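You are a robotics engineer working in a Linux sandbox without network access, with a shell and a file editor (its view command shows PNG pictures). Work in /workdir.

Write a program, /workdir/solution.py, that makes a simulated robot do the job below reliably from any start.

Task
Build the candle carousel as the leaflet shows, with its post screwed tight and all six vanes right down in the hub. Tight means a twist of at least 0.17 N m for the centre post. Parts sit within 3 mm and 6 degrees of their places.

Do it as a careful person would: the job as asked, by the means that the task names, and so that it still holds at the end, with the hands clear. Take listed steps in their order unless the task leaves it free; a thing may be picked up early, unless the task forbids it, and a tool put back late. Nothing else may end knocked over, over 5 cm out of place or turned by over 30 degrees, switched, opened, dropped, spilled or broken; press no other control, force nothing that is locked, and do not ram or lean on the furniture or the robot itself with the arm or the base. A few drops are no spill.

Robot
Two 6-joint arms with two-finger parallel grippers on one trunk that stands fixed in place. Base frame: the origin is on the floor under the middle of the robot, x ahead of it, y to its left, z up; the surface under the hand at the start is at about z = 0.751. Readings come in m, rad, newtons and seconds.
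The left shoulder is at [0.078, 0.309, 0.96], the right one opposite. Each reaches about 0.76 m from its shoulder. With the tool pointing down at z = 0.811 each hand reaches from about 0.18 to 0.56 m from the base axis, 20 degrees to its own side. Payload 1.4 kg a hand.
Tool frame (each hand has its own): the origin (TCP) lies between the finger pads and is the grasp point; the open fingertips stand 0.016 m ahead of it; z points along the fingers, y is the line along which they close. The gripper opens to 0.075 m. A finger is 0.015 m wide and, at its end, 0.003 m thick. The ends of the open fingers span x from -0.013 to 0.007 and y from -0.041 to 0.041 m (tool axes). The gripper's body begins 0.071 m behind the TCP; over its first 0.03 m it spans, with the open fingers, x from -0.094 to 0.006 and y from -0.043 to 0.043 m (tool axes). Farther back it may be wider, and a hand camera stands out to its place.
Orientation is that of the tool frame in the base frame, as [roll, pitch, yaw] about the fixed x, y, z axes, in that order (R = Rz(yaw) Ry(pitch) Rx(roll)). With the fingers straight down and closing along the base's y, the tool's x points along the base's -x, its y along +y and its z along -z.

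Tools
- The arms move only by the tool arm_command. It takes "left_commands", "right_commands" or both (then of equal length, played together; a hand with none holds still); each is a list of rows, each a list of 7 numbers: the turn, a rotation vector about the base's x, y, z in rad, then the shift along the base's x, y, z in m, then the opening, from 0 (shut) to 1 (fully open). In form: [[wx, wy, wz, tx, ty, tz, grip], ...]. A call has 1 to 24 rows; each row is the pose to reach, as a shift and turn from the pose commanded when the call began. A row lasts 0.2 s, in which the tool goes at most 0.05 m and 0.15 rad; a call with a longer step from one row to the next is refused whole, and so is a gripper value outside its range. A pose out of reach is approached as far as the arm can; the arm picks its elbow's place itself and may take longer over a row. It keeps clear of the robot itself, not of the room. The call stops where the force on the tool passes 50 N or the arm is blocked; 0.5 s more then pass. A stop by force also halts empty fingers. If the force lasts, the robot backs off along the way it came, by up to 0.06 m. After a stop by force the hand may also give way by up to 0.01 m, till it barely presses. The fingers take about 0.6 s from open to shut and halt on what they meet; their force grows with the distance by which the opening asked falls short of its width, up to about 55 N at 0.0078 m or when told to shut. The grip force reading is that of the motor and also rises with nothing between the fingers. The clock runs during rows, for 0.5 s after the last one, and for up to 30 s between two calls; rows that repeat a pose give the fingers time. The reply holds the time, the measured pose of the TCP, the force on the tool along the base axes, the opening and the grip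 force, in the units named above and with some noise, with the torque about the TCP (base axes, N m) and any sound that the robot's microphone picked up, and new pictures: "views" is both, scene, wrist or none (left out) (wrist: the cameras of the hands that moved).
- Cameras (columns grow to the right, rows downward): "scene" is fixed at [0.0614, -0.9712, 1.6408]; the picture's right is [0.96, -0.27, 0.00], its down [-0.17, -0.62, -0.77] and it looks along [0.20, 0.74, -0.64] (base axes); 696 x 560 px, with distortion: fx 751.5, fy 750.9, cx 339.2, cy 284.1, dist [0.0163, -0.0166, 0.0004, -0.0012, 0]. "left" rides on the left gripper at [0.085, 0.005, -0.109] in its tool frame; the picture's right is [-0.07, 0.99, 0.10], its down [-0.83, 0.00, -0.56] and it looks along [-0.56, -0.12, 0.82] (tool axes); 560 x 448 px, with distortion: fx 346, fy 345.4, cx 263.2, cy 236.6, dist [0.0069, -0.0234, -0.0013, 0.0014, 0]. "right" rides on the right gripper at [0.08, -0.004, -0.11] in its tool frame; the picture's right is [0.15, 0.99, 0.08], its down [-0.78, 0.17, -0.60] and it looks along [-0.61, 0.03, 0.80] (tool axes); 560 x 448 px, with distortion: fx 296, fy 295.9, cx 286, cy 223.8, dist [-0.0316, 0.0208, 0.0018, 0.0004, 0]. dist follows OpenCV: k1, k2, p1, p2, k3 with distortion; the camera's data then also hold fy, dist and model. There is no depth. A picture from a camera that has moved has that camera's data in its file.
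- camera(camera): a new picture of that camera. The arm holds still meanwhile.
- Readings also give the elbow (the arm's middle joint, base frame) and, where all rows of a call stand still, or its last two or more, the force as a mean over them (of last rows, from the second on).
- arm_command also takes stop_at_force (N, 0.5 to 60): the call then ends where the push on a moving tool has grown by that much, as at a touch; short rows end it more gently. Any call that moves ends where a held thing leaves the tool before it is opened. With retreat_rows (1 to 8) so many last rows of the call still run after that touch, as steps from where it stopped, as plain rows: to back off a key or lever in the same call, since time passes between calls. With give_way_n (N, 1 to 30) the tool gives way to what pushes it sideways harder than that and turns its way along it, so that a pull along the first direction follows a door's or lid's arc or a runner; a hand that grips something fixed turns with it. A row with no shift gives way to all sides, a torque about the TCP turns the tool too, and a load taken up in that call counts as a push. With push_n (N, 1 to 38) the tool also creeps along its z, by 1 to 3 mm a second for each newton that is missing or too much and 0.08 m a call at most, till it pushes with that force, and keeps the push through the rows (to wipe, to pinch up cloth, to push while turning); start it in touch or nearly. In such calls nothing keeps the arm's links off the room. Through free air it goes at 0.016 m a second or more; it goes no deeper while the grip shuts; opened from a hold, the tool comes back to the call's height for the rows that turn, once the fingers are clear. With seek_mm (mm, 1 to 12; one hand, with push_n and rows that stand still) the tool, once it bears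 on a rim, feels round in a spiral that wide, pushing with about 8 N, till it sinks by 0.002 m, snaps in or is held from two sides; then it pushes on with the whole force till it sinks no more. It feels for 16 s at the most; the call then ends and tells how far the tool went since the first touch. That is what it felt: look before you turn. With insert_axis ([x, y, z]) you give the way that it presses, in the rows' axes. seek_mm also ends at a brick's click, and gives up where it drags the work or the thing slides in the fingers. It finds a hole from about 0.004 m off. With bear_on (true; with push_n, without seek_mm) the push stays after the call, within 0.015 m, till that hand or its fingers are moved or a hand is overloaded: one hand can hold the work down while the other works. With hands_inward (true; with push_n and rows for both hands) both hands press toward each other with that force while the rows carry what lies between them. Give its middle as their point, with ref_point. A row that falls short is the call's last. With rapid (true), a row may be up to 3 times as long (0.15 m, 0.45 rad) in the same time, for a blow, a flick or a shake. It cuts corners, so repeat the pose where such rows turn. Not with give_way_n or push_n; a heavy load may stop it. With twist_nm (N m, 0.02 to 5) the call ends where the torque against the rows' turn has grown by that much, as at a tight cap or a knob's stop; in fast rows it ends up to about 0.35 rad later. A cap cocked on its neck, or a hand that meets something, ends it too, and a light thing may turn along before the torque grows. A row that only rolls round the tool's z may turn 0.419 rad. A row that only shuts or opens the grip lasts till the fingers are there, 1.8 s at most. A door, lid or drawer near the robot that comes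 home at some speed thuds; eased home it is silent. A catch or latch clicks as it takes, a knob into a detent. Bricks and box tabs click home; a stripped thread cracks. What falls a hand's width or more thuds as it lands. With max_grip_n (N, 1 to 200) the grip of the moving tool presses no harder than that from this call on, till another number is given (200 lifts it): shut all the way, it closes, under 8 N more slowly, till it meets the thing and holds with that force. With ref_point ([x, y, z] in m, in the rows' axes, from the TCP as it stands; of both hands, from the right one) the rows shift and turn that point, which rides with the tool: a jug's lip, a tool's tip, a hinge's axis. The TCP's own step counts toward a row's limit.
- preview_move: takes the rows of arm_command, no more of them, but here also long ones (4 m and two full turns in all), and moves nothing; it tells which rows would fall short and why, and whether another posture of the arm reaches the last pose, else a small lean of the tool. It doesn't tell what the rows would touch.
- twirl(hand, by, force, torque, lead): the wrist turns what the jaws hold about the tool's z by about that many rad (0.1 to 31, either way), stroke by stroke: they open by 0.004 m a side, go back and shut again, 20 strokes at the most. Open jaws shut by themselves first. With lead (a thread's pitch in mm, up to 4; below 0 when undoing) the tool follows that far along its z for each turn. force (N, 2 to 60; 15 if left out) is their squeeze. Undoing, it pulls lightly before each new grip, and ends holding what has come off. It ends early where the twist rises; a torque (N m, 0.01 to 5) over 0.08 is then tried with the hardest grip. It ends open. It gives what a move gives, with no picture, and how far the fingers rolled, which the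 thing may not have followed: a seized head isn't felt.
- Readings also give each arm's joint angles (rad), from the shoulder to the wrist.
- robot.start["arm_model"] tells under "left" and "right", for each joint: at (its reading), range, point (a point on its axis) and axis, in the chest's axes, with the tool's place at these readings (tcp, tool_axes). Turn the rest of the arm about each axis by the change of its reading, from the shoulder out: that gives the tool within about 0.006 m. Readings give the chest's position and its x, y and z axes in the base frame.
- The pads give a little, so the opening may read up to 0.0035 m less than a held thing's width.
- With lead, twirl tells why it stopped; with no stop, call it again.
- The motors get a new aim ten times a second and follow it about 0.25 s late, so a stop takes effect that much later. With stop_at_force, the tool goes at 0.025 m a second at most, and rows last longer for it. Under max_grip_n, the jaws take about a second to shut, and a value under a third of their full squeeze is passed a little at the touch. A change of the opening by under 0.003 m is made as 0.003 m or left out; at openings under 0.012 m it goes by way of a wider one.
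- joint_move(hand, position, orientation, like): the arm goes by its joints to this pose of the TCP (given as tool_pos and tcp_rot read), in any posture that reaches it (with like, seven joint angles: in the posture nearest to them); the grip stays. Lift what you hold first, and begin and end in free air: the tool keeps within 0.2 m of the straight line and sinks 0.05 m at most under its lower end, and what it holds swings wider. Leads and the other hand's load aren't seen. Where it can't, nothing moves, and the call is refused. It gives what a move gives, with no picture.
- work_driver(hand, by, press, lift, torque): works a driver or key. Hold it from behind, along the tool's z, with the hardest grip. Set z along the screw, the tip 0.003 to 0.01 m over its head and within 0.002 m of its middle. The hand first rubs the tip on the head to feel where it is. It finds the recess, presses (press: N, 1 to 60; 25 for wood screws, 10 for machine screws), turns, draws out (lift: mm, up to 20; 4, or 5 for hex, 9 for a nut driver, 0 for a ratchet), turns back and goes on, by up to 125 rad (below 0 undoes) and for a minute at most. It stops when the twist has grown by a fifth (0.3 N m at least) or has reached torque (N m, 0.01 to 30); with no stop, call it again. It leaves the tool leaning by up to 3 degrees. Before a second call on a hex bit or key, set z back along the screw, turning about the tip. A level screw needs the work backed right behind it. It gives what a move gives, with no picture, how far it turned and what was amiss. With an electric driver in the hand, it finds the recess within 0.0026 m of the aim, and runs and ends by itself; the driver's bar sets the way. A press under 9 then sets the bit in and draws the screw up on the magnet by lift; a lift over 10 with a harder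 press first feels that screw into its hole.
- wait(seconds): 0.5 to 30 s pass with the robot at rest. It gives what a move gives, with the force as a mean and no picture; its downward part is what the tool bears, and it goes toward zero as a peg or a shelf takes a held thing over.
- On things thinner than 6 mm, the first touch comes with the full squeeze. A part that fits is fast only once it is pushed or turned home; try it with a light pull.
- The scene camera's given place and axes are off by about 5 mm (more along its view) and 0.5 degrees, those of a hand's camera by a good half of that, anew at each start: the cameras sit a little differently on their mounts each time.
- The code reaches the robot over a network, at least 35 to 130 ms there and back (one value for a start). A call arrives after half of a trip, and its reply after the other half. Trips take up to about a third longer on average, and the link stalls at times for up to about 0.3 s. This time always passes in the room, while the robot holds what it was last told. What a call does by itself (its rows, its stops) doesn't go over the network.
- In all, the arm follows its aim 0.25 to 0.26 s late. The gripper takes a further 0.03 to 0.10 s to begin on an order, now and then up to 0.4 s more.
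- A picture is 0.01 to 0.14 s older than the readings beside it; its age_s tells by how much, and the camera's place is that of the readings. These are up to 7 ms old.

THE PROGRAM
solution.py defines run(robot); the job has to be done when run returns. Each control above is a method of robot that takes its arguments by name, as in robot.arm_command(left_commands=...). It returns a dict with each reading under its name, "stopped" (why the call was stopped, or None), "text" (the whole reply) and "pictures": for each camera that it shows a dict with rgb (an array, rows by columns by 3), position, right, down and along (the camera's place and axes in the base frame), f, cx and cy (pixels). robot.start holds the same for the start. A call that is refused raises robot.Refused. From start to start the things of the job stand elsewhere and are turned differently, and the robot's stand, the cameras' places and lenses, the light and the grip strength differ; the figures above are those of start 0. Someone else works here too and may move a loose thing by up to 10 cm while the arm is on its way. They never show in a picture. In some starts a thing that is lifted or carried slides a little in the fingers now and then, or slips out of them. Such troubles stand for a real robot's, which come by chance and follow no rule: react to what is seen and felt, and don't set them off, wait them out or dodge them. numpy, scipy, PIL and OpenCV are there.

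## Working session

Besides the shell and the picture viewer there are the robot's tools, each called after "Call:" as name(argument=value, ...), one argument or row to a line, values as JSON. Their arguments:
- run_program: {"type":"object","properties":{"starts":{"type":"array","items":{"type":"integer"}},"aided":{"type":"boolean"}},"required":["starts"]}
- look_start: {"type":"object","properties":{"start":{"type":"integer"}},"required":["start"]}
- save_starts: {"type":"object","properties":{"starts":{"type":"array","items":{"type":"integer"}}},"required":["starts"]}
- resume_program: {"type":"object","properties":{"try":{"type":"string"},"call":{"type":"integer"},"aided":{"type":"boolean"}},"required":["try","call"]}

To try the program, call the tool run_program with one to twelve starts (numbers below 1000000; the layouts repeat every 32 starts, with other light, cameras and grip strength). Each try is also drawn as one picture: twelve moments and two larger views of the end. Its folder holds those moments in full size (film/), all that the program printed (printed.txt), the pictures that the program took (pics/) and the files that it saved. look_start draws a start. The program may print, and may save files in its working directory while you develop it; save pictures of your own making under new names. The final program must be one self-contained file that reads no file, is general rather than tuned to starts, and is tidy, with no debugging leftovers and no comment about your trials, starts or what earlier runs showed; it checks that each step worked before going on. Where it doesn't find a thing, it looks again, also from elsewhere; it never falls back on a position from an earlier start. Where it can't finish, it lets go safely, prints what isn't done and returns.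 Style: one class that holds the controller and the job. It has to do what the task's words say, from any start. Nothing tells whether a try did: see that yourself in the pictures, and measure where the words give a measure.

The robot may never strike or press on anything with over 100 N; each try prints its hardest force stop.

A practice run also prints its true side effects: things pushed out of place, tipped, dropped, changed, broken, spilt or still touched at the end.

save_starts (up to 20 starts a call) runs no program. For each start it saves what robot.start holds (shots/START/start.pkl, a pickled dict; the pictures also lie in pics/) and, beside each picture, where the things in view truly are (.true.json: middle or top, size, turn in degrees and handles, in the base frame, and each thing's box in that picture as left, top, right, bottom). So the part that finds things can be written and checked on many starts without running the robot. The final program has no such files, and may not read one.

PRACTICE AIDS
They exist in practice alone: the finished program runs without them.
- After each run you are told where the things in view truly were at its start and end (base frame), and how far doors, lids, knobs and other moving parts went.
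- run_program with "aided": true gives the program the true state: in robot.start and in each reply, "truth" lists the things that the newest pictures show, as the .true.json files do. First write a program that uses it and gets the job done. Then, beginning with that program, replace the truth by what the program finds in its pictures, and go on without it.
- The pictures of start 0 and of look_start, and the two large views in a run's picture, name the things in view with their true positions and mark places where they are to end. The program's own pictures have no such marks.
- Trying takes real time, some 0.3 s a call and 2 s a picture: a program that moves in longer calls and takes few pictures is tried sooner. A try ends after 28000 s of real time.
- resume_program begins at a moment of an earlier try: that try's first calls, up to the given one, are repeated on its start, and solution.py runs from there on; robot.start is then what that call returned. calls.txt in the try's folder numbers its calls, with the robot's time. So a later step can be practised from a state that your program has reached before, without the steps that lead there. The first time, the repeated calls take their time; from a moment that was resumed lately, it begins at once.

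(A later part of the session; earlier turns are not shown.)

```bash
cd /workdir && cat src/m_class.py
```

```text
# ---------------------------------------------------------------- the controller and the job

TABLE_GUESS = 0.751
TIGHT = 0.25
ATTEMPTS = 10
LEVERS = np.array([0.45, 0.45, 0.35, 0.25, 0.2, 0.12])
STIFFNESS = np.array([80, 80, 80, 10, 10, 10])
# Where a hand looks from: the arm's outward swing, its reach, the tool's lean and its turn.
TOUR = ((22, 0.31, 5, 0), (-18, 0.29, 0, 75), (-28, 0.32, 8, 0), (-25, 0.43, 16, 0),
        (-12, 0.45, 15, 80), (3, 0.41, 13, 0), (15, 0.45, 15, -70), (15, 0.29, 0, -80))
FIXTURES = ("leaflet", "post board", "vane board")
PERIODS = {"base": 90 * DEG, "hub": 60 * DEG}
FRICTION_LAG = np.array([2.9, 5.4, 5, 4.6, 4.4, 4.6]) * 1e-3
DITHER = np.array([7, 12.5, -12, 11, 10, 10]) * 1e-3

# The leaflet's steps. Seats are in the host's frame; a part's foot enters so far above its seat. The tool's
# lean against the part's axis is given as least, best and most; squeeze and pushes are in newtons.
FITS = {"post": Record(seats=shift([WASHER_TOP * Z]), foot=0, entry=STUD_TOP - WASHER_TOP, leans=(15, 27, 70),
                       play=1.5, squeeze=40, pushes=(4, 9, 30)),
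        "candle": Record(seats=shift(CUPS + CUP_FLOOR * Z), foot=0, entry=CUP_TOP - CUP_FLOOR, leans=(37, 48, 70),
                         play=2.2, squeeze=22, pushes=(3, 8, 15, 22, 30)),
        "hub": Record(seats=shift([148.2 * Z]), foot=0, entry=17.8, leans=(10, 27, 70),
                      play=1.8, squeeze=30, pushes=(2, 5, 10)),
        "vane": Record(seats=pose(np.arange(6)[:, None] * 60 * DEG * Z) @ shift([SLOT_R, 0, HUB_TOP - SLOT_DEPTH + TAB_DEPTH]),
                       foot=-TAB_DEPTH, entry=SLOT_DEPTH, leans=(-8, 22, 38),
                       play=1.2, squeeze=200, pushes=(8, 15, 22, 28, 33, 38))}


class Setback(Exception):
    """A step didn't work out."""


class Carousel:
    """Drives the two arms and builds the carousel."""

    def __init__(self, robot):
        self.robot = robot
        self.reply = robot.start
        self.left, self.right = self.arms = [self.make_arm(side) for side in ("left", "right")]
        self.set_scale(1.06 * MM)
        self.table, self.bench, self.shelf = TABLE_GUESS, None, 0.48
        self.area = (PLACES[..., 0] > 0.25) & (abs(PLACES[..., 1]) < 0.4)
        self.fences = [block((0.2, -1, 0), (1, 1, self.table + 0.18)), block((0.62, -1, 0), (1, 1, self.table + 0.28)),
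                       block((0.3, self.shelf, 0), (1, 1, 2))]
        self.base, self.hub = self.make_thing("base", shift(self.table * Z)), None
        self.things = []
        self.fitted = {kind: [] for kind in FITS}  # the seats that hold their parts
        self.started = self.last_started = None  # a part that stands in its seat but isn't home
        self.bias = np.eye(4)  # takes the watching arm's reckoning to the working arm's
        self.leeway = 0.0  # how far fingertips may be held up by what a part lies on
        self.letdowns = []  # tool poses of grasps that failed
        self.chance = np.random.default_rng(0)

    def make_arm(self, side):
        start = self.robot.start
        axis, hinge = np.array(start["arm_model"][side]["point"][:2])
        arm = Record(side=side, shoulder=np.r_[axis[:2], hinge[2]] + start["chest position"], offsets=np.zeros(6),
                     sag=0.0, droop=np.zeros(6), opening=OPEN, load=None, aiming=None, astray=False,
                     push=0.0, white=np.ones(3, np.float32))
        arm.command, arm.meant = self.read_pose(arm), self.read_joints(arm)
        arm.told_mount = arm.mount = inv(arm.command) @ camera_pose(start["pictures"][side])
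        return arm

    def set_scale(self, scale):
        self.scale, self.shapes, self.blocks = scale, part_shapes(scale), part_blocks(scale)
        self.grasps = {kind: part_grasps(kind, self.blocks[kind], scale) for kind in SITES}

    def make_thing(self, kind, T):
        return Record(kind=kind, shape=self.shapes[kind], blocks=self.blocks[kind], T=T)

    def spot(self, thing, point):
        """Where a point of a part, in its nominal millimetres, lies."""
        return apply(thing.T, np.asarray(point) * self.scale)

    def other(self, arm):
        return self.right if arm is self.left else self.left

    # ------------------------------------------------------------ readings

    def read_pose(self, arm):
        turn = Rotation.from_euler("xyz", self.reply[arm.side + "_tcp_rot"]).as_rotvec()
        return pose(turn, self.reply[arm.side + "_tool_pos"])

    def width(self, arm):
        return max(self.reply[arm.side + "_width"], 0.0)

    @staticmethod
    def joint_errors(arm, q):
        """True less read joint angles: fixed offsets, and a sag that grows with each joint's lever."""
        _, elbow, knuckle, wrist = forward(arm.shoulder, q)
        elbow, knuckle, wrist = (norm((p - arm.shoulder)[..., :2], axis=-1) for p in (elbow, knuckle, wrist))
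        levers = np.stack([0 * wrist, wrist, wrist - elbow, wrist - knuckle, 0 * wrist, 0 * wrist], -1)
        return arm.offsets + arm.sag * levers

    def reached(self, arm, q):
        """Where the tool truly is at these joint readings."""
        return forward(arm.shoulder, q + self.joint_errors(arm, q))[0]

    def joints(self, arm, T):
        """The joint readings that put the tool truly at T, and their slack."""
        q = inverse(arm.shoulder, T)[0]
        reached = norm(forward(arm.shoulder, q)[0][..., :3, 3] - T[..., :3, 3], axis=-1) < 1e-4
        q = q - self.joint_errors(arm, q - arm.offsets)
        slack = np.minimum(np.minimum(q - JOINT_LOW, JOINT_HIGH - q).min(-1), (q[..., 2] - 0.5) / 2)
        return q, np.where(reached, slack, -1.0)

    def within_reach(self, arm, poses):
        """The joint readings for poses that the tool has to reach."""
        q, slack = self.joints(arm, np.asarray(poses))
        if slack.min() < -0.02:
            raise Setback(f"the {arm.side} arm can't reach where it has to go")
        return q

    def read_joints(self, arm):
        return inverse(arm.shoulder, self.read_pose(arm))[0]

    def tool(self, arm):
        return self.reached(arm, self.read_joints(arm))

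    def aim(self, arm):
        """Where the tool is meant to be."""
        return self.reached(arm, arm.meant)

    # ------------------------------------------------------------ moving

    def send(self, arm, rows, **options):
        """Sends rows to one arm."""
        self.reply = self.robot.arm_command(**{arm.side + "_commands": rows}, **options)
        if arm.load:
            arm.load.T = self.tool(arm) @ arm.hold
        if self.reply["stopped"] or "short by" in self.reply["text"]:
            arm.astray, arm.meant, arm.push = True, self.read_joints(arm), 0.0
            raise Setback(self.reply["stopped"] or f"the {arm.side} arm fell short")

    def steady(self, arm):
        """Tells an arm that ended short of its rows to stay where it is, so that its command is known again."""
        if arm.astray:
            arm.command, arm.meant = self.read_pose(arm), self.read_joints(arm)
            place, turn, like = (self.reply[f"{arm.side}_{key}"] for key in ("tool_pos", "tcp_rot", "joint angles"))
            self.reply = self.robot.joint_move(hand=arm.side, position=place, orientation=turn, like=like)
            arm.astray = False

    def play(self, arm, rows, opening=None, extra=0.0):
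        """Leads the joints through these angles; extra is added to the command alone, to shake or to push."""
        arm.opening = arm.opening if opening is None else opening
        sent = rows - arm.droop + extra
        lead_in = self.spaced(arm, [inverse(arm.shoulder, arm.command)[0], sent[0]], 1.1)[:-1]
        poses = forward(arm.shoulder, np.vstack([lead_in, sent]).clip(JOINT_LOW - 0.005, JOINT_HIGH + 0.005))[0]
        while len(poses):
            turns = twist(poses @ inv(arm.command))[:, :3]
            count = min(24, np.argmax(np.r_[norm(turns, axis=1) > 2.8, True]))
            commands = np.c_[turns, poses[:, :3, 3] - arm.command[:3, 3], np.full(len(poses), arm.opening / OPEN)]
            self.send(arm, commands[:count].tolist())
            arm.command, poses = poses[count - 1], poses[count:]
        arm.meant = rows[-1]

    @staticmethod
    def give(arm, poses):
        """How far the joints give, at each pose, for each newton with which the load is pressed down."""
        levers = np.asarray(poses)[:, :3, :3] @ (arm.hold[:3, 3] if arm.load else 0 * Z)
        return np.array([jacobian(arm.shoulder, q) @ np.r_[np.cross(lever, -Z), -Z] / STIFFNESS
                         for q, lever in zip(inverse(arm.shoulder, np.asarray(poses))[0], levers)])

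    def pushed(self, arm, poses, force):
        """Where the tool is told to go when it presses its load down with this force at these poses."""
        return forward(arm.shoulder, inverse(arm.shoulder, poses)[0] + force * self.give(arm, poses))[0]

    def follow(self, arm, poses, shake=0.0, press=0.0, lead=0.0):
        """Leads the tool through true poses, pressing its load down by so many newtons.

        Against the joints' friction, shake dithers them and lead aims ahead of each by its lag.
        """
        q = self.within_reach(arm, poses)
        ahead = lead * FRICTION_LAG * np.tanh(8 * unit(np.diff(q, axis=0, prepend=[arm.meant])))
        dither = ((-1.0) ** np.arange(len(q)) * shake)[:, None] * DITHER
        arm.push = np.ravel(press)[-1]
        self.play(arm, q, extra=ahead + dither + np.reshape(press, (-1, 1)) * self.give(arm, poses))

    def glide(self, arm, goal, pace, shake=0.0):
        """Goes straight to the goal, by pace metres a row."""
        start = self.aim(arm)
        count = int(apart(start, goal, 8 * pace / DEG, pace / MM)) + 1
        self.follow(arm, between(start, goal, np.arange(1, count + 1) / count), shake, lead=1 - shake / 2)

    def settle(self, arm, goal, within):
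        """Comes to rest exactly at a goal close by: backs off and comes again, learning how the joints droop."""
        back, point = goal @ shift(-0.005 * Z), 0 * Z
        if arm.load:
            back, point = shift(0.005 * Z) @ goal, arm.hold[:3, 3]
        q, behind = self.within_reach(arm, goal), self.joints(arm, back)[0]
        sides = np.where(behind - q < -0.001, -1, 1)
        behind, droop = q + sides * abs(behind - q).clip(0.007), arm.droop
        for gain in (0.7, 0.5, 0.4, 0.3, 0.3, 0.3, 0.3, 0.3):
            rows = np.vstack([np.linspace(arm.meant, behind, 4)[1:], np.linspace(behind, q, 8)])
            self.play(arm, rows, extra=np.repeat([0.7, -1], [4, 7])[:, None] * sides * FRICTION_LAG)
            if norm((apply(self.tool(arm), point) - apply(goal, point)) * [1, 1, 0.4]) < within:
                return
            arm.droop = (arm.droop + gain * (self.read_joints(arm) - arm.meant)).clip(-0.02, 0.02)
        if abs(arm.droop).max() > 0.018:  # that is no droop: the hand bears on something
            arm.droop = droop
            self.play(arm, np.array([q] * 3))

    def grip(self, arm, opening, force=None):
        """Moves the fingers alone and tells how far apart they end."""
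        arm.opening, options = opening, {"max_grip_n": force} if force else {}
        self.send(arm, [[0] * 6 + [opening / OPEN]] * (7 if force else 4), **options)
        return self.width(arm)

    def arm_balls(self, arm, q, opening=None, loaded=True):
        """The arm, with what it holds, as balls at true joint angles: their places and radii."""
        T, elbow, knuckle, wrist = forward(arm.shoulder, q)
        balls = hand_balls(max(arm.opening, self.width(arm)) if opening is None else opening, arm.mount)
        if arm.load and loaded:
            dots = apply(arm.hold, block_dots(arm.load.blocks))
            balls = np.vstack([balls, np.c_[dots, np.zeros(len(dots))]])
        hand = balls[:, :3] @ np.swapaxes(T[:, :3, :3], 1, 2) + T[:, None, :3, 3]
        across = np.c_[-np.sin(q[:, 0]), np.cos(q[:, 0]), 0 * q[:, 0]]
        motor = wrist + 0.055 * unit(np.cross(wrist - knuckle, across))
        links = np.stack([motor, (wrist + knuckle) / 2, *np.linspace(knuckle, elbow, 6)], 1)
        return np.concatenate([hand, links], 1), np.r_[balls[:, 3], [0.04] * 8]

    def arm_blocks(self, arm, T):
        """The arm as an obstacle, with its tool at T."""
        places, radii = self.arm_balls(arm, inverse(arm.shoulder, T)[0][None], loaded=False)
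        links = [column(r, p[2] - r, p[2] + r, p) for p, r in zip(places[0, -8:], radii[-8:] + 0.01)]
        return placed(hand_blocks(self.width(arm)), T) + links

    @staticmethod
    def trunk(arm):
        """The robot's own mast, chest and shoulder as obstacles."""
        return [column(0.06, 0, 2, (-0.04, 0)), block((-0.1, -0.48, 0), (0.155, 0.48, arm.shoulder[2] - 0.085)),
                column(0.06, 0, arm.shoulder[2] + 0.1, arm.shoulder)]

    def obstacles(self, arm, skip=()):
        blocks = [block((-1, -2, 0), (2, 2, self.table)), *self.trunk(arm), *self.fences]
        for thing in self.things:
            if not any(thing is t for t in (arm.load, *skip)):
                blocks += placed(thing.blocks, thing.T)
        return blocks + self.arm_blocks(self.other(arm), self.aim(self.other(arm)))

    def clearance(self, arm, poses, opening=None, skip=(), loaded=True, blocks=None):
        """How far the arm stays from everything at each of these tool poses (up to 0.04 m)."""
        if len(poses) == 0:
            return np.zeros(0)
        places, radii = self.arm_balls(arm, inverse(arm.shoulder, poses)[0], opening, loaded)
        blocks = self.obstacles(arm, skip) if blocks is None else blocks
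        return np.minimum(*[(distance(blocks, places[:, group], far) - radii[group]).min(1)
                            for group, far in ((radii <= 0, 0.04), (radii > 0, 0.08))])

    def travel(self, arm, goal, opening=None):
        """Goes to the goal by a way that keeps well clear of everything."""
        rows = self.spaced(arm, self.route(arm, goal, max(arm.opening, self.width(arm), opening or 0)))
        self.play(arm, np.vstack([rows, rows[-1]]), opening)

    def route(self, arm, goal, opening):
        """Corners of a clear way, as joint angles: two trees of ways grow from its ends till they meet."""
        ends, blocks = np.array([self.aim(arm), goal]), self.obstacles(arm)
        rooms = self.clearance(arm, ends, opening, blocks=blocks)

        def advance(a, b):
            q = np.linspace(a, b, int(norm((b - a) * LEVERS) / 0.01) + 2)
            poses = self.reached(arm, q)
            gone = norm(poses[:, None, :3, 3] - ends[:, :3, 3], axis=2)
            wanted = np.minimum(0.024, (rooms - 0.003 + 0.15 * gone).min(1))
            tight = self.clearance(arm, poses, opening, blocks=blocks) < wanted
            return q[max(np.argmax(tight) - 2, 0)] if tight.any() else b

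        def grow(tree, target):
            way = min(tree, key=lambda way: norm((way[-1] - target) * LEVERS))
            tree.append(way + [advance(way[-1], target)])
            return tree[-1][-1]

        roots = self.joints(arm, ends)[0]
        trees, chance = [[[q]] for q in roots], self.chance
        hints = [roots[0], roots[1]] + [self.raised(arm, T, up * unit(Z - back * T[:3, 2]))
                                        for up in (0.05, 0.11, 0.18) for back in (0, 1, 9) for T in ends]
        for k in range(500):
            tree = trees[k % 2]
            middle = chance.dirichlet([1, 0.4]) @ [tree[chance.integers(len(tree))][-1], self.parked(arm)]
            target = hints[k] if k < len(hints) else middle + chance.normal(0, 0.06, 6) / LEVERS
            tip = grow(tree, target.clip(JOINT_LOW, JOINT_HIGH))
            if grow(trees[1 - k % 2], tip) is tip:
                break
        else:
            raise Setback(f"no clear way for the {arm.side} arm")
        rest, way = trees[0][-1][1:] + trees[1][-1][-2::-1], [roots[0]]
        while rest:
            k = next((k for k in range(len(rest) - 1, 0, -1) if advance(way[-1], rest[k]) is rest[k]), 0)
            way, rest = way + [rest[k]], rest[k + 1:]
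        return way

    def raised(self, arm, T, by):
        """Joint angles for T shifted this far, drawn toward the shoulder as far as the reach demands."""
        inward = unit((arm.shoulder - T[:3, 3]) * [1, 1, 0])
        back, lean = grid(np.arange(0, 0.21, 0.02), np.arange(0, 0.7, 0.15)).T
        poses = pose(lean[:, None] * np.cross(Z, inward)) @ T
        poses[:, :3, 3] = T[:3, 3] + by + back[:, None] * inward
        q, slack = self.joints(arm, poses)
        return q[np.argmin(back + 0.2 * lean + 9 * (slack < 0.02))].clip(JOINT_LOW + 0.02, JOINT_HIGH - 0.02)

    @staticmethod
    def spaced(arm, route, pace=1.0):
        """Rows along a route of joint angles, each no longer than the robot takes."""
        dense = np.vstack([np.linspace(a, b, 12) for a, b in zip(route, route[1:])])
        T = forward(arm.shoulder, dense)[0]
        steps = twist(inv(T[:-1]) @ T[1:])
        gone = np.r_[0, np.cumsum(np.maximum(norm(steps[:, :3], axis=1) / 0.13, norm(steps[:, 3:], axis=1) / 0.035))]
        at = np.linspace(0, gone[-1], int(gone[-1] / pace) + 2)[1:]
        return np.stack([np.interp(at, gone, column_) for column_ in dense.T], 1)

    def parked(self, arm):
        """Joint angles for waiting: drawn back, or with a load, high over the table."""
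        outward = np.clip((self.shelf - 0.42) / 0.3, -0.1, 0.2) if arm is self.left else -0.2
        return np.array([0, 0.4, 1.05, 1.2, 0, 0] if arm.load else [outward, -0.1, 1.75, 1.2, 0, 0])

    def park(self, arm):
        if norm(arm.meant - self.parked(arm)) > 0.01:
            self.travel(arm, self.reached(arm, self.parked(arm)))

    # ------------------------------------------------------------ looking

    def look(self, arm):
        """A new picture from the hand's camera, with its true pose and the grippers that may hide things."""
        view = make_view(self.robot.camera(camera=arm.side)["pictures"][arm.side], arm.white)
        view.arm, view.told, view.opening = arm, view.T @ inv(arm.told_mount), self.width(arm)
        other = self.other(arm)
        view.hands = [Record(shape=gripper_shape(view.opening)),
                      Record(shape=gripper_shape(self.width(other)), T=self.tool(other))]
        self.place_view(view)
        if arm.load:
            arm.load.T = view.tool @ arm.hold
        return view

    def place_view(self, view):
        view.tool = view.hands[0].T = self.reached(view.arm, inverse(view.arm.shoulder, view.told)[0])
        view.T = view.tool @ view.arm.mount

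    def viewpoints(self, arm, target, ranges, leans=range(-15, 50, 15), gaze=20):
        """Reachable tool poses from which the camera sees the target, gaze degrees off the fingers' line."""
        yaw, ahead, aside = grid(range(-105, 106, 15), leans, range(-45, 46, 15)).T * DEG
        poses = hand_turn(heading(target - arm.shoulder), ahead) @ pose(aside[:, None] * X) @ pose(yaw[:, None] * Z)
        seen_at = arm.mount[:3, 3] + np.outer(ranges, [-np.sin(gaze * DEG), 0, np.cos(gaze * DEG)])
        poses = shift(target) @ poses[:, None] @ shift(-seen_at)
        return poses[self.joints(arm, poses)[1] > 0.06]

    def choose(self, arm, poses, costs, room=0.02, **options):
        """The cheapest of the poses that leaves this much room."""
        for batch in np.array_split(poses[np.argsort(costs)], len(poses) // 60 + 1):
            clear = batch[self.clearance(arm, batch, **options) > room]
            if len(clear):
                return clear[0]
        raise Setback(f"no room for the {arm.side} arm")

    def watch(self, arm, target, bulk, height, sweep):
        """Takes this arm's camera to where it sees the target freely, across the other camera's line of sight.

        It looks down by about height degrees, with the part's bulk in the picture and no candle behind the target,
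        and it keeps clear of the other tool's sweep.
        """
        other = self.other(arm)
        poses = np.vstack([self.viewpoints(arm, target, [0.17, 0.21, 0.26, 0.32], range(0, 100, 12), gaze)
                           for gaze in (12, 22)])
        cameras = poses @ arm.mount
        toward = cameras[:, :3, 3] - target
        crossing = heading(toward) - heading((self.aim(other) @ other.mount)[:3, 3] - target)
        costs = (abs(angle(toward, Z) - (90 - height) * DEG) + 3 * (1 - abs(np.sin(crossing)))
                 + 4 * norm(toward, axis=1) + 0.5 * norm((self.joints(arm, poses)[0] - arm.meant) * LEVERS, axis=1))
        for point in (target, bulk):
            ray = (inv(cameras) @ np.r_[point, 1])[:, :3]
            x, _, z = arm.mount[:3, :3] @ ray.T
            costs += 4 * (abs(ray[:, 1]) / ray[:, 2] - 0.4).clip(0) + 4 * (-x / z - 0.55).clip(0, 0.2)
        lines = target + unit(toward)[:, None] * np.arange(0.02, 0.2, 0.008)[:, None]
        costs += 100 * (0.008 - distance(self.obstacles(arm, [other.load])[1:], lines, 0.008).min(1))
        behind = target + 0.04 * Z - unit(toward * [1, 1, 0])[:, None] * np.arange(0.03, 0.12, 0.008)[:, None]
        costs += 100 * (0.025 - distance(placed(self.base.blocks, self.base.T), behind, 0.025).min(1))
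        blocks = self.obstacles(arm) + [b for T in sweep for b in self.arm_blocks(other, T)]
        self.travel(arm, self.choose(arm, poses, costs, 0.024, opening=OPEN, blocks=blocks), OPEN)
        self.bias = np.eye(4)

    def find_fingers(self, arm, views):
        """Corrects the camera's place on the hand, and its white balance, by the look of the open fingers."""
        places, greys = [], []
        for view in views:
            fingers = Record(shape=view.hands[0].shape, T=view.tool, doubt=doubt(0.06, 0.06, 3))
            fit([Record(**{**vars(view), "hands": []})], [fingers])
            places.append(twist(inv(fingers.T) @ view.tool))
            inside = cv2.erode(silhouette(view, [fingers], "dark"), np.ones((9, 9), np.uint8))
            greys.append(np.median(view.rgb[inside > 0], axis=0))
        arm.seen_mount = arm.mount = pose(*np.median(places, axis=0).reshape(2, 3)) @ arm.mount
        grey = np.mean(greys, axis=0)
        arm.white = (grey / grey.mean()).astype(np.float32)
        for view in views:
            view.maps = colour_maps(view.rgb, arm.white)
            self.place_view(view)
```

```bash
cd /workdir && cat lr sm t14.py; ls runs/041_start23/ | head -50; grep -n "grasp.*hub" runs/041_start23/out.txt | head -20
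```

```text
#!/usr/bin/env python3
# lr RUN lo hi [regex to drop]
import sys,glob,re
n=0
for l in open(glob.glob('/workdir/runs/%s'%sys.argv[1])[0]+'/out.txt'):
    m=re.match(r'\s*!?#(\d+)',l);n=int(m[1]) if m else n
    if int(sys.argv[2])<=n<=int(sys.argv[3]) and 'CHECKPOINT setback' not in l and not(len(sys.argv)>4 and re.search(sys.argv[4],l)):print(re.sub(r' +',' ',re.sub(r' t\d+| B\(.*\) \S+ \d+','',l.rstrip()))[:150])
#!/usr/bin/env python3
# sm [RUN] : summary per start
import sys,glob,re,os
R=sys.argv[1] if len(sys.argv)>1 else sorted(os.listdir('/workdir/runs'))[-1][:3]
for d in sorted(glob.glob('/workdir/runs/%s*'%R),key=lambda d:int(d.split('start')[1])):
    L=open(d+'/out.txt').read().split('\n');o=[];step=''
    for i,l in enumerate(L):
        m=re.match(r'#(\d+) t\d+ CHECKPOINT (\w+) ?(\w*)',l)
        if m and m[2]!='setback':step=m[3] or m[2]
        if l.startswith('Setback'):o.append('   %s %s: %s [%s]'%(L[i+1].split()[0],step,l[9:90],' '.join(L[i+1].split(' at ')[1].split(' > ')[-3:])))
        if l.startswith('Traceback'):o+=['   '+x for x in L[i:i+40] if x and not x.startswith('#')][-4:]
    e=[l for l in L if ' END ' in l]
    print(os.path.basename(d),re.sub(r"['{}:,]",'',e[0]) if e else 'NO END '+L[-2][:80],'relay',sum(bool(re.search('grasp.*vane.* r[12] ',l)) for l in L));
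    if o:print('\n'.join(o))
from core import *
s=state('041_start23',1011)[0];reshape(s)
for arm in s.arms:
    c=s.fitting_costs(arm,'vane');F=s.grasps['vane'][0];print(arm.side,[(F.yaw[k],F.lean[k],round(c[k],1)) for k in np.flatnonzero(np.isfinite(c))])
    g=F.T[c.argmin()];turns=np.arange(-180,180,10)
    homes=s.hub.T@s.seats('vane')[s.free_seats('vane')[:1]]@g
    costs=s.awkward(arm,about(s.base.T[:3,3],-turns[:,None,None]*DEG*Z)@homes).min(1);print(fm(np.roll(costs,-costs.argmin()+9)[:19]))
Y_=[]
for f in sorted(glob.glob('runs/041_start23/views/1[01]*.pkl')):
    v=raw(f);Y_+=[(int(f[-8:-4]),int(t['yaw'])) for t in named(v.truth,'vane hub')]
print([y for y,z in zip(Y_[1:],Y_) if abs(y[1]-z[1])>2])
calls.txt
film
film.png
out.txt
pics
printed.txt
solution.py
state_0.pkl
state_1011.pkl
state_133.pkl
state_148.pkl
state_2034.pkl
state_2315.pkl
state_2345.pkl
state_2399.pkl
state_2533.pkl
state_516.pkl
state_56.pkl
state_573.pkl
state_620.pkl
state_660.pkl
state_69.pkl
state_703.pkl
state_746.pkl
state_798.pkl
state_892.pkl
views
171:#712 t1332 grasp right hub cost 1.8 r0 w53 lean 30 slack 0.58 lag(0.1 -0.6 0.6) F(-1 0 0) w71.1
231:#899 t1667 grasp right hub cost 1.5 r0 w0 lean 23 slack 0.35 lag(0.7 -0.0 -0.4) F(1 -0 -0) w0.0
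263:#1018 t1917 grasp right hub cost 1.4 r0 w0 lean 23 slack 0.54 lag(0.2 0.3 -0.7) F(1 -0 1) w0.0
267:#1032 t1953 grasp right hub cost 1.4 r0 w0 lean 23 slack 0.53 lag(0.4 -0.6 0.3) F(2 -0 1) w0.0
271:#1043 t1979 grasp right hub cost 1.4 r0 w0 lean 23 slack 0.51 lag(-0.4 -0.0 -1.0) F(-1 -1 -0) w0.0
275:#1055 t2008 grasp right hub cost 1.4 r0 w0 lean 23 slack 0.54 lag(0.1 0.8 -0.2) F(1 0 -1) w0.0
279:#1067 t2037 grasp right hub cost 1.4 r0 w0 lean 23 slack 0.49 lag(0.4 0.4 0.9) F(-1 -0 1) w0.0
283:#1080 t2070 grasp right hub cost 1.4 r0 w0 lean 23 slack 0.56 lag(0.1 0.2 -0.7) F(1 -1 0) w0.0
287:#1091 t2096 grasp right hub cost 1.4 r0 w0 lean 23 slack 0.48 lag(0.1 0.3 -0.7) F(-0 0 1) w0.0
307:#1152 t2240 grasp right hub cost 1.4 r0 w0 lean 23 slack 0.56 lag(0.6 0.2 -0.1) F(-0 -0 0) w0.0
311:#1167 t2277 grasp right hub cost 1.4 r0 w0 lean 23 slack 0.46 lag(-0.1 -0.5 0.9) F(0 -1 -0) w0.0
315:#1178 t2304 grasp right hub cost 1.4 r0 w0 lean 23 slack 0.57 lag(-0.2 0.3 -1.0) F(0 -0 -0) w0.0
319:#1189 t2330 grasp right hub cost 1.4 r0 w0 lean 23 slack 0.44 lag(-0.2 -0.5 -1.2) F(0 -0 -1) w0.0
323:#1200 t2356 grasp right hub cost 1.4 r0 w0 lean 23 slack 0.57 lag(0.0 0.8 0.0) F(-1 -0 0) w0.0
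327:#1215 t2393 grasp right hub cost 1.4 r0 w0 lean 23 slack 0.47 lag(-0.4 0.4 -1.2) F(-1 -0 -1) w0.0
331:#1228 t2425 grasp right hub cost 1.4 r0 w0 lean 23 slack 0.58 lag(0.2 0.2 1.1) F(-0 -1 -0) w0.0
336:#1239 t2451 grasp right hub cost 1.4 r0 w0 lean 23 slack 0.46 lag(0.2 0.3 -1.8) F(-0 -0 0) w0.0
340:#1251 t2480 grasp right hub cost 1.4 r0 w0 lean 23 slack 0.58 lag(-0.2 0.5 1.1) F(0 -1 -0) w0.0
344:#1263 t2509 grasp right hub cost 1.5 r0 w0 lean 23 slack 0.44 lag(0.1 0.1 -0.2) F(0 1 -0) w0.0
348:#1281 t2554 grasp right hub cost 1.4 r0 w0 lean 23 slack 0.57 lag(0.3 -0.7 -0.8) F(0 -0 -0) w0.0
```

```bash
cd /workdir && cat src/n_survey.py
```

```text
    # ------------------------------------------------------------ getting to know the table

    def tour(self, arm, stray=0.0):
        """Pictures of this arm's half of the table from high above it; with stray, from new places."""
        views, outward = [], np.sign(arm.shoulder[1])
        for stop in TOUR:
            offsets = self.chance.uniform(-1, 1, (800, 5)) * np.linspace(0, 5, 800)[:, None]
            swing, reach, lean, turn, height = (np.r_[stop, 0.25] + offsets * [10, 0.04, 10, 30, 0.04]).T
            poses = (pose(outward * swing[:, None] * DEG * Z, np.r_[arm.shoulder[:2], self.table])
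                     @ shift(np.c_[reach, 0 * reach, height]) @ hand_turn(0, lean * DEG)
                     @ pose(outward * turn[:, None] * DEG * Z))
            costs, within = abs(norm(offsets, axis=1) - stray), self.joints(arm, poses)[1] > 0
            self.travel(arm, self.choose(arm, poses[within], costs[within], 0.025, opening=OPEN), OPEN)
            views.append(self.look(arm))
        return views

    def circle(self, arm, target, count, ranges):
        """Pictures of the target from postures as different as can be."""
        poses = self.viewpoints(arm, target, ranges, gaze=18)
        poses, views = poses[self.clearance(arm, poses, OPEN) > 0.025], []
        if len(poses) >= count:
            q = self.joints(arm, poses)[0] * [3, 1.5, 1, 1.5, 2, 0.7]
            chosen = [int(np.argmin(norm(q - q.mean(0), axis=1)))]
            while len(chosen) < count:
                chosen.append(int(np.argmax(norm(q[:, None] - q[chosen], axis=2).min(1))))
            for k in sorted(chosen, key=lambda k: q[k, 5]):
                self.travel(arm, poses[k], OPEN)
                views.append(self.look(arm))
        self.park(arm)
        return views

    def sight_base(self, view):
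        """The base's pose in the camera's frame, however wrong the camera's own pose may be."""
        base = self.make_thing("base", self.base.T)
        base.doubt = doubt(6, 6, 30)
        slide_onto(view, base, "blue", 120)
        self.refine([view], base, ROUGH[:1] + ROUGH)
        return Record(view=view, seen=inv(view.T) @ base.T, spread=base.spread, match=base.match)

    def calibrate(self, views):
        """Finds the joints' errors, the parts' size and the base's pose that explain all these views of the base."""
        sights = [sight for sight in map(self.sight_base, views) if sight.match > 0.45]
        if min(sum(sight.view.arm is arm for sight in sights) for arm in self.arms) < 4:
            raise Setback("the base can't be seen well enough")
        kept, start = [dict(vars(arm)) for arm in self.arms], sights[0].view.T @ sights[0].seen
        spreads = np.r_[np.array([1, 1, 1.5, 2.5, 2, 3]) * DEG, 0.015, [0.25 * DEG] * 3, [0.7 * MM] * 3]

        def misses(x):
            for arm, values in zip(self.arms, x[5:].reshape(2, -1) * spreads):
                arm.offsets, arm.sag = values[:6], 0.015 + values[6]
                arm.mount = pose(values[7:10], values[10:]) @ arm.seen_mount
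            self.base.T = pose((heading(start[:3, 0]) + x[0]) * Z, start[:3, 3] + x[1:4])
            result = [x[5:]]
            for sight in sights:
                self.place_view(sight.view)
                miss = twist(inv(sight.view.T @ shift(x[4] * sight.seen[:3, 3]) @ sight.seen) @ self.base.T)
                miss[2] = wrap(miss[2], np.pi / 2)
                miss = np.linalg.solve(np.linalg.cholesky(2 * sight.spread + np.diag(doubt(.2, .2, .7) ** 2)), miss)
                result.append(miss / (1 + miss @ miss / 20) ** 0.35)
            return np.concatenate(result)

        x = least_squares(misses, np.zeros(5 + 2 * len(spreads)), x_scale="jac").x
        self.log = np.sqrt(np.mean(misses(x) ** 2)), len(sights), len(views)  # dev
        if np.sqrt(np.mean(misses(x) ** 2)) > 1.5:
            for arm, values in zip(self.arms, kept):
                vars(arm).update(values)
            raise Setback("the views of the base don't agree")
        self.set_scale(self.scale * (1 + x[4]))
        self.base.shape, self.base.blocks, self.table = self.shapes["base"], self.blocks["base"], self.base.T[2, 3]
        for view in views:
            self.place_view(view)

    def around(self, *things):
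        """The other things that may hide these."""
        return [other for other in self.things if other not in things and gap(other, things[0]) < 0.25
                and not other.kind == things[0].kind == "base"]

    def refine(self, views, thing, passes=CLOSE):
        """Fits the thing to the views, and tells whether it is there. Base and hub may have turned any amount."""
        others, starts, tries = self.around(thing), [thing.T], []
        if thing.kind in PERIODS:
            plain = Record(T=thing.T, doubt=thing.doubt, shape=Record(pieces=thing.shape.pieces[:1], marks=[]))
            fit(views, [plain], others, passes[:-4] + FINE[:1])
            period, plain.shape = PERIODS[thing.kind], thing.shape
            span = 2 * np.pi if self.fitted["vane" if thing.kind == "hub" else "candle"] else period
            spin_onto(views[:1], plain, span)
            starts += list(plain.T @ pose(np.arange(0, span - 0.01, period)[:, None] * Z))
        for thing.T in starts:
            thing.fill = np.mean([filled(view, thing, others) for view in fit(views, [thing], others, passes)])
            tries.append(dict(vars(thing)))
        turns = [angle(t["T"][:3, 0], starts[0][:3, 0]) for t in tries]
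        scores = [t["support"] * (t["match"] - 0.25 * (turn > 0.3)) - 10 * turn for t, turn in zip(tries, turns)]
        vars(thing).update(tries[np.argmax(scores)])
        return thing.match > 0.55 and thing.fill > 0.65 and thing.match + thing.fill > 1.38

    @staticmethod
    def best_views(thing, views, weights):
        dots = apply(thing.T, np.vstack([piece.corners for piece in thing.shape.pieces]))
        shown = [(sample(weight, project(view, dots[None])) > 0).mean() ** 2 / norm(view.T[:3, 3] - dots[0])
                 for view, weight in zip(views, weights)]
        return [views[k] for k in np.argsort(shown)[:-4:-1] if shown[k] >= 0.3 * max(shown)]

    def verify(self, kind, guesses, views, weights, spreads):
        """Fits each guessed pose to the views that show it best, and adds the thing if one of them holds."""
        views, held = self.best_views(self.make_thing(kind, guesses[0]), views, weights), []
        for T in guesses:
            thing = self.make_thing(kind, T)
            thing.doubt = spreads
            thing.log = (0, [], views, T)  # dev
            if self.refine(views, thing) or kind in FIXTURES:
                least = 0.012 if thing.match > 0.75 else 0.035
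                held += [thing] * all(gap(thing, other) > least for other in self.things if other.kind == kind)
        held = sorted(held, key=lambda thing: thing.support)[-1:]
        self.things += held
        return held

    def find(self, kind, count, views, hidden=()):
        """Adds up to count things of this kind that the views show: first those in racks, then those elsewhere."""
        found, weights = [], [usable(view) for view in views]
        for board in self.things:
            for place in RACKS.get((board.kind, kind), ()):
                found += self.verify(kind, [board.T @ shift(place * self.scale)], views, weights, doubt(1.5, 3, 5, 2))
        if len(found) >= count:
            return
        weights = [usable(view, [*hidden, *found]) for view in views]
        lies = [pose(pitch * DEG * Y) @ pose(roll * DEG * X) for roll, pitch in LIES.get(kind, [(0, 0)])]
        spreads = doubt(8, 8, 6, 4) if kind in LIES else doubt(0.1, 3, 10, 1)
        headings = heading(-self.bench[:3, 1]) + np.array([-1, 1]) * (20 if kind == "leaflet" else 180) * DEG
        poses = likely_poses(views, weights, self.shapes[kind], lies, headings, self.area, self.table,
                             0.018 * (kind in LIES))
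        racked = len(found)
        for _ in range(2 * (count - racked) + 3):
            if racked + sum(thing.match > 0.85 for thing in found[racked:]) == count or len(poses) == 0:
                break
            centres = (poses @ shift(self.shapes[kind].pieces[0].centre))[:, :3, 3]
            near = norm(centres - centres[0], axis=1) < 0.03
            guesses, rest = [], poses[near]
            while len(rest) and len(guesses) < len(lies):
                guesses.append(rest[0])
                rest = rest[(angle(rest[:, 2, :3], rest[0, 2, :3]) > 0.2)
                            | (angle(rest[:, :3, 0], rest[0, :3, 0]) > 0.6) & (kind == "vane")]
            for thing in self.verify(kind, guesses, views, weights, spreads):
                found.append(thing)
                near |= distance(placed(thing.blocks, thing.T), centres) < 0.02
            poses = poses[~near]
        for thing in sorted(found[racked:], key=lambda thing: -thing.support)[count - racked:]:
            self.things.remove(thing)

    def find_parts(self, kind, count, views):
        """Finds loose parts, leaving out of the pictures what might be taken for them."""
        plain = {"vane": ["slate"], "post": ["slate", "pale"]}.get(kind, ["slate", "pale", "brown"])
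        hidden = [Record(T=thing.T, shape=Record(pieces=[p for p in thing.shape.pieces if p.stuff not in plain]))
                  for thing in self.things]
        self.find(kind, count, views, hidden)

    def find_table(self, views):
        """Finds the table's front edge, the leaflet and the two boards."""
        green = evidence(views, [usable(view) for view in views], "green", [self.table])[..., 0] > 0.4
        centre = (self.base.T if self.bench is None else self.bench)[1, 3]
        columns = np.flatnonzero(abs(PLACES[0, :, 1] - centre) < 0.3)
        edge = PLACES[ndimage.binary_opening(green, np.ones((5, 5))).argmax(0)[columns], columns]
        slope, start = theilslopes(edge[:, 0], edge[:, 1], method="joint")[:2]
        if self.bench is None:
            self.bench = pose(-np.arctan(slope) * Z, [start + slope * centre, centre, self.table])
        deep, wide, _ = np.moveaxis(apply(inv(self.bench), PLACES), 2, 0)
        self.area = (deep > 0.008) & (deep < 0.65) & (abs(wide) < 0.6)
        for kind in FIXTURES:
            self.find(kind, 1, views, self.things)

    def guess_base(self, views):
        """The base's pose, shifted to where the views show a wide patch of blue."""
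        blue = evidence(views, [usable(view) for view in views], "blue", [self.table + BASE_TOP * self.scale])[..., 0]
        score = np.where(self.area, ndimage.gaussian_filter(blue.clip(0, 1), 0.045 / CELL), 0)
        if score.max() < 0.15:
            raise Setback("the base isn't in sight")
        return shift(PLACES.reshape(-1, 3)[score.argmax()] + self.table * Z - self.base.T[:3, 3]) @ self.base.T

    def stand(self):
        """The carousel as far as it is built."""
        return [thing for thing in (self.base, self.hub, self.started) if thing]

    def find_host(self, host, starts, spreads, views):
        """Fits base or hub to the views from the best of these poses; what stands on it goes along."""
        weights, before, tries = [usable(view) for view in views], host.T, []
        host.doubt = spreads
        for host.T in starts:
            self.refine(self.best_views(host, views, weights), host, ROUGH[:1] + ROUGH)
            tries.append((host.match, host.T))
        host.match, found = max(tries, key=lambda t: t[0])
        host.T = before
        if host.match < 0.4:
            raise Setback(f"the {host.kind} isn't in sight")
        for thing in self.stand()[self.stand().index(host):]:
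            thing.T = found @ inv(before) @ thing.T

    def find_stand(self, views):
        """Finds the base anew, and then the hub on it."""
        self.find_host(self.base, [self.base.T, self.guess_base(views)], doubt(0.5, 10, 15, 3), views)
        if self.hub:
            self.find_host(self.hub, [self.hub.T], doubt(3, 10, 4, 2), views)

    def fence_in(self, wider=0.0):
        """Bars the low air all round the work, where other things may stand unseen, and the shelf beside the table."""
        rims = [apply(inv(self.bench) @ thing.T, block_dots(thing.blocks, 0.1))[:, None] + ring(0.04 + wider, 0)
                if thing.kind in BOARDS else apply(inv(self.bench), middle(thing)) + ring(0.115 + wider, 0)
                for thing in self.things if thing.kind != "leaflet"]
        deep, wide, _ = np.vstack([rim.reshape(-1, 3) for rim in rims]).T
        left, right = wide.max(), wide.min()
        shelf = min(0.55, *[(inv(self.bench) @ board.T)[1, 3] + 0.275 for board in self.loose("vane board")])
        self.shelf = apply(self.bench, shelf * Y)[1]
        self.fences = placed([block((0, left, 0), (1, 1, 0.135)), block((0, -1, 0), (1, right, 0.135)),
                              block((deep[wide > -0.1].max(), 0, 0), (1, 1, 0.135)),
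                              block((deep[wide < 0.1].max(), -1, 0), (1, 0, 0.135)),
                              block((-1, shelf, 0), (1, 2, 1))], self.bench)

    def in_seat(self, part, views):
        """Whether the views show the part standing in its seat, however deep."""
        seat, entry = self.host(part.kind).T @ part.seat, FITS[part.kind].entry * self.scale
        part.T, part.doubt, tries = seat, doubt(3, 3, 1, 3), []
        views = self.best_views(part, views, [usable(view) for view in views])
        for share in (0.1, 0.45, 0.8):
            part.T = seat @ shift(share * entry * Z)
            if self.refine(views, part):
                tries.append((part.support, part.T))
        part.T = max(tries, key=lambda t: t[0], default=(0, seat))[1]
        return bool(tries)

    def make_map(self, views):
        """Finds everything anew in these views. A started part counts as fallen out only if it shows up elsewhere."""
        fixtures, part = [thing for thing in self.things if thing.kind in FIXTURES], self.last_started
        self.find_stand(views)
        self.started = part if part and self.in_seat(part, views) else None
        self.things = self.stand()
        self.find_table(views)
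        self.things += [thing for thing in fixtures if all(thing.kind != found.kind for found in self.things)]
        for kind in ("post", "hub", "candle", "vane"):
            if self.lacking(kind):
                self.find_parts(kind, self.lacking(kind), views)
        if part is not self.started and sum(thing.match > 0.75 for thing in self.loose(part.kind)) <= part.fellows:
            self.started = part
            self.things.append(part)
        if sum(thing.kind in FIXTURES for thing in self.things) < len(FIXTURES):
            raise Setback("the leaflet or a board isn't in sight")
        self.fence_in()

    def loose(self, kind):
        return [thing for thing in self.things if thing.kind == kind and thing not in self.stand()]

    def survey(self, stray):
        """Looks over the table, and closely at where a grasp last failed; while parts are missing, from elsewhere too.

        With a part in hand, it looks only for the stand.
        """
        free, views = [arm for arm in self.arms if not arm.load], []
        for further in (0, 0.6, 1.2):
            for arm in free:
                views += self.tour(arm, stray + further)
                for T in self.letdowns[-1:]:
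                    views += self.circle(arm, T[:3, 3], 3, [0.2, 0.25])
                self.park(arm)
            if len(free) < 2:
                return self.find_stand(views)
            self.make_map(views)
            if all(len(self.loose(kind)) >= self.lacking(kind) for kind in FITS):
                return

    def get_bearings(self):
        """A first look at the table, and a first calibration, from high above everything."""
        views, sights = [], []
        self.park(self.left)
        for arm in (self.right, self.left):
            tour = self.tour(arm)
            self.find_fingers(arm, tour)
            views += tour
            self.base.T = self.guess_base(tour)
            sights += self.circle(arm, self.base.T[:3, 3], 5, [0.32, 0.36, 0.41, 0.46])
        self.calibrate(sights)
        for view in views:
            self.place_view(view)
        self.make_map(views + sights)

    def tune_arms(self):
        """Calibrates the arms in the postures in which they will work."""
        self.calibrate([view for arm in self.arms
                        for view in self.circle(arm, self.base.T[:3, 3], 7, [0.2, 0.24, 0.28, 0.33])])
        self.survey(0.8)
```

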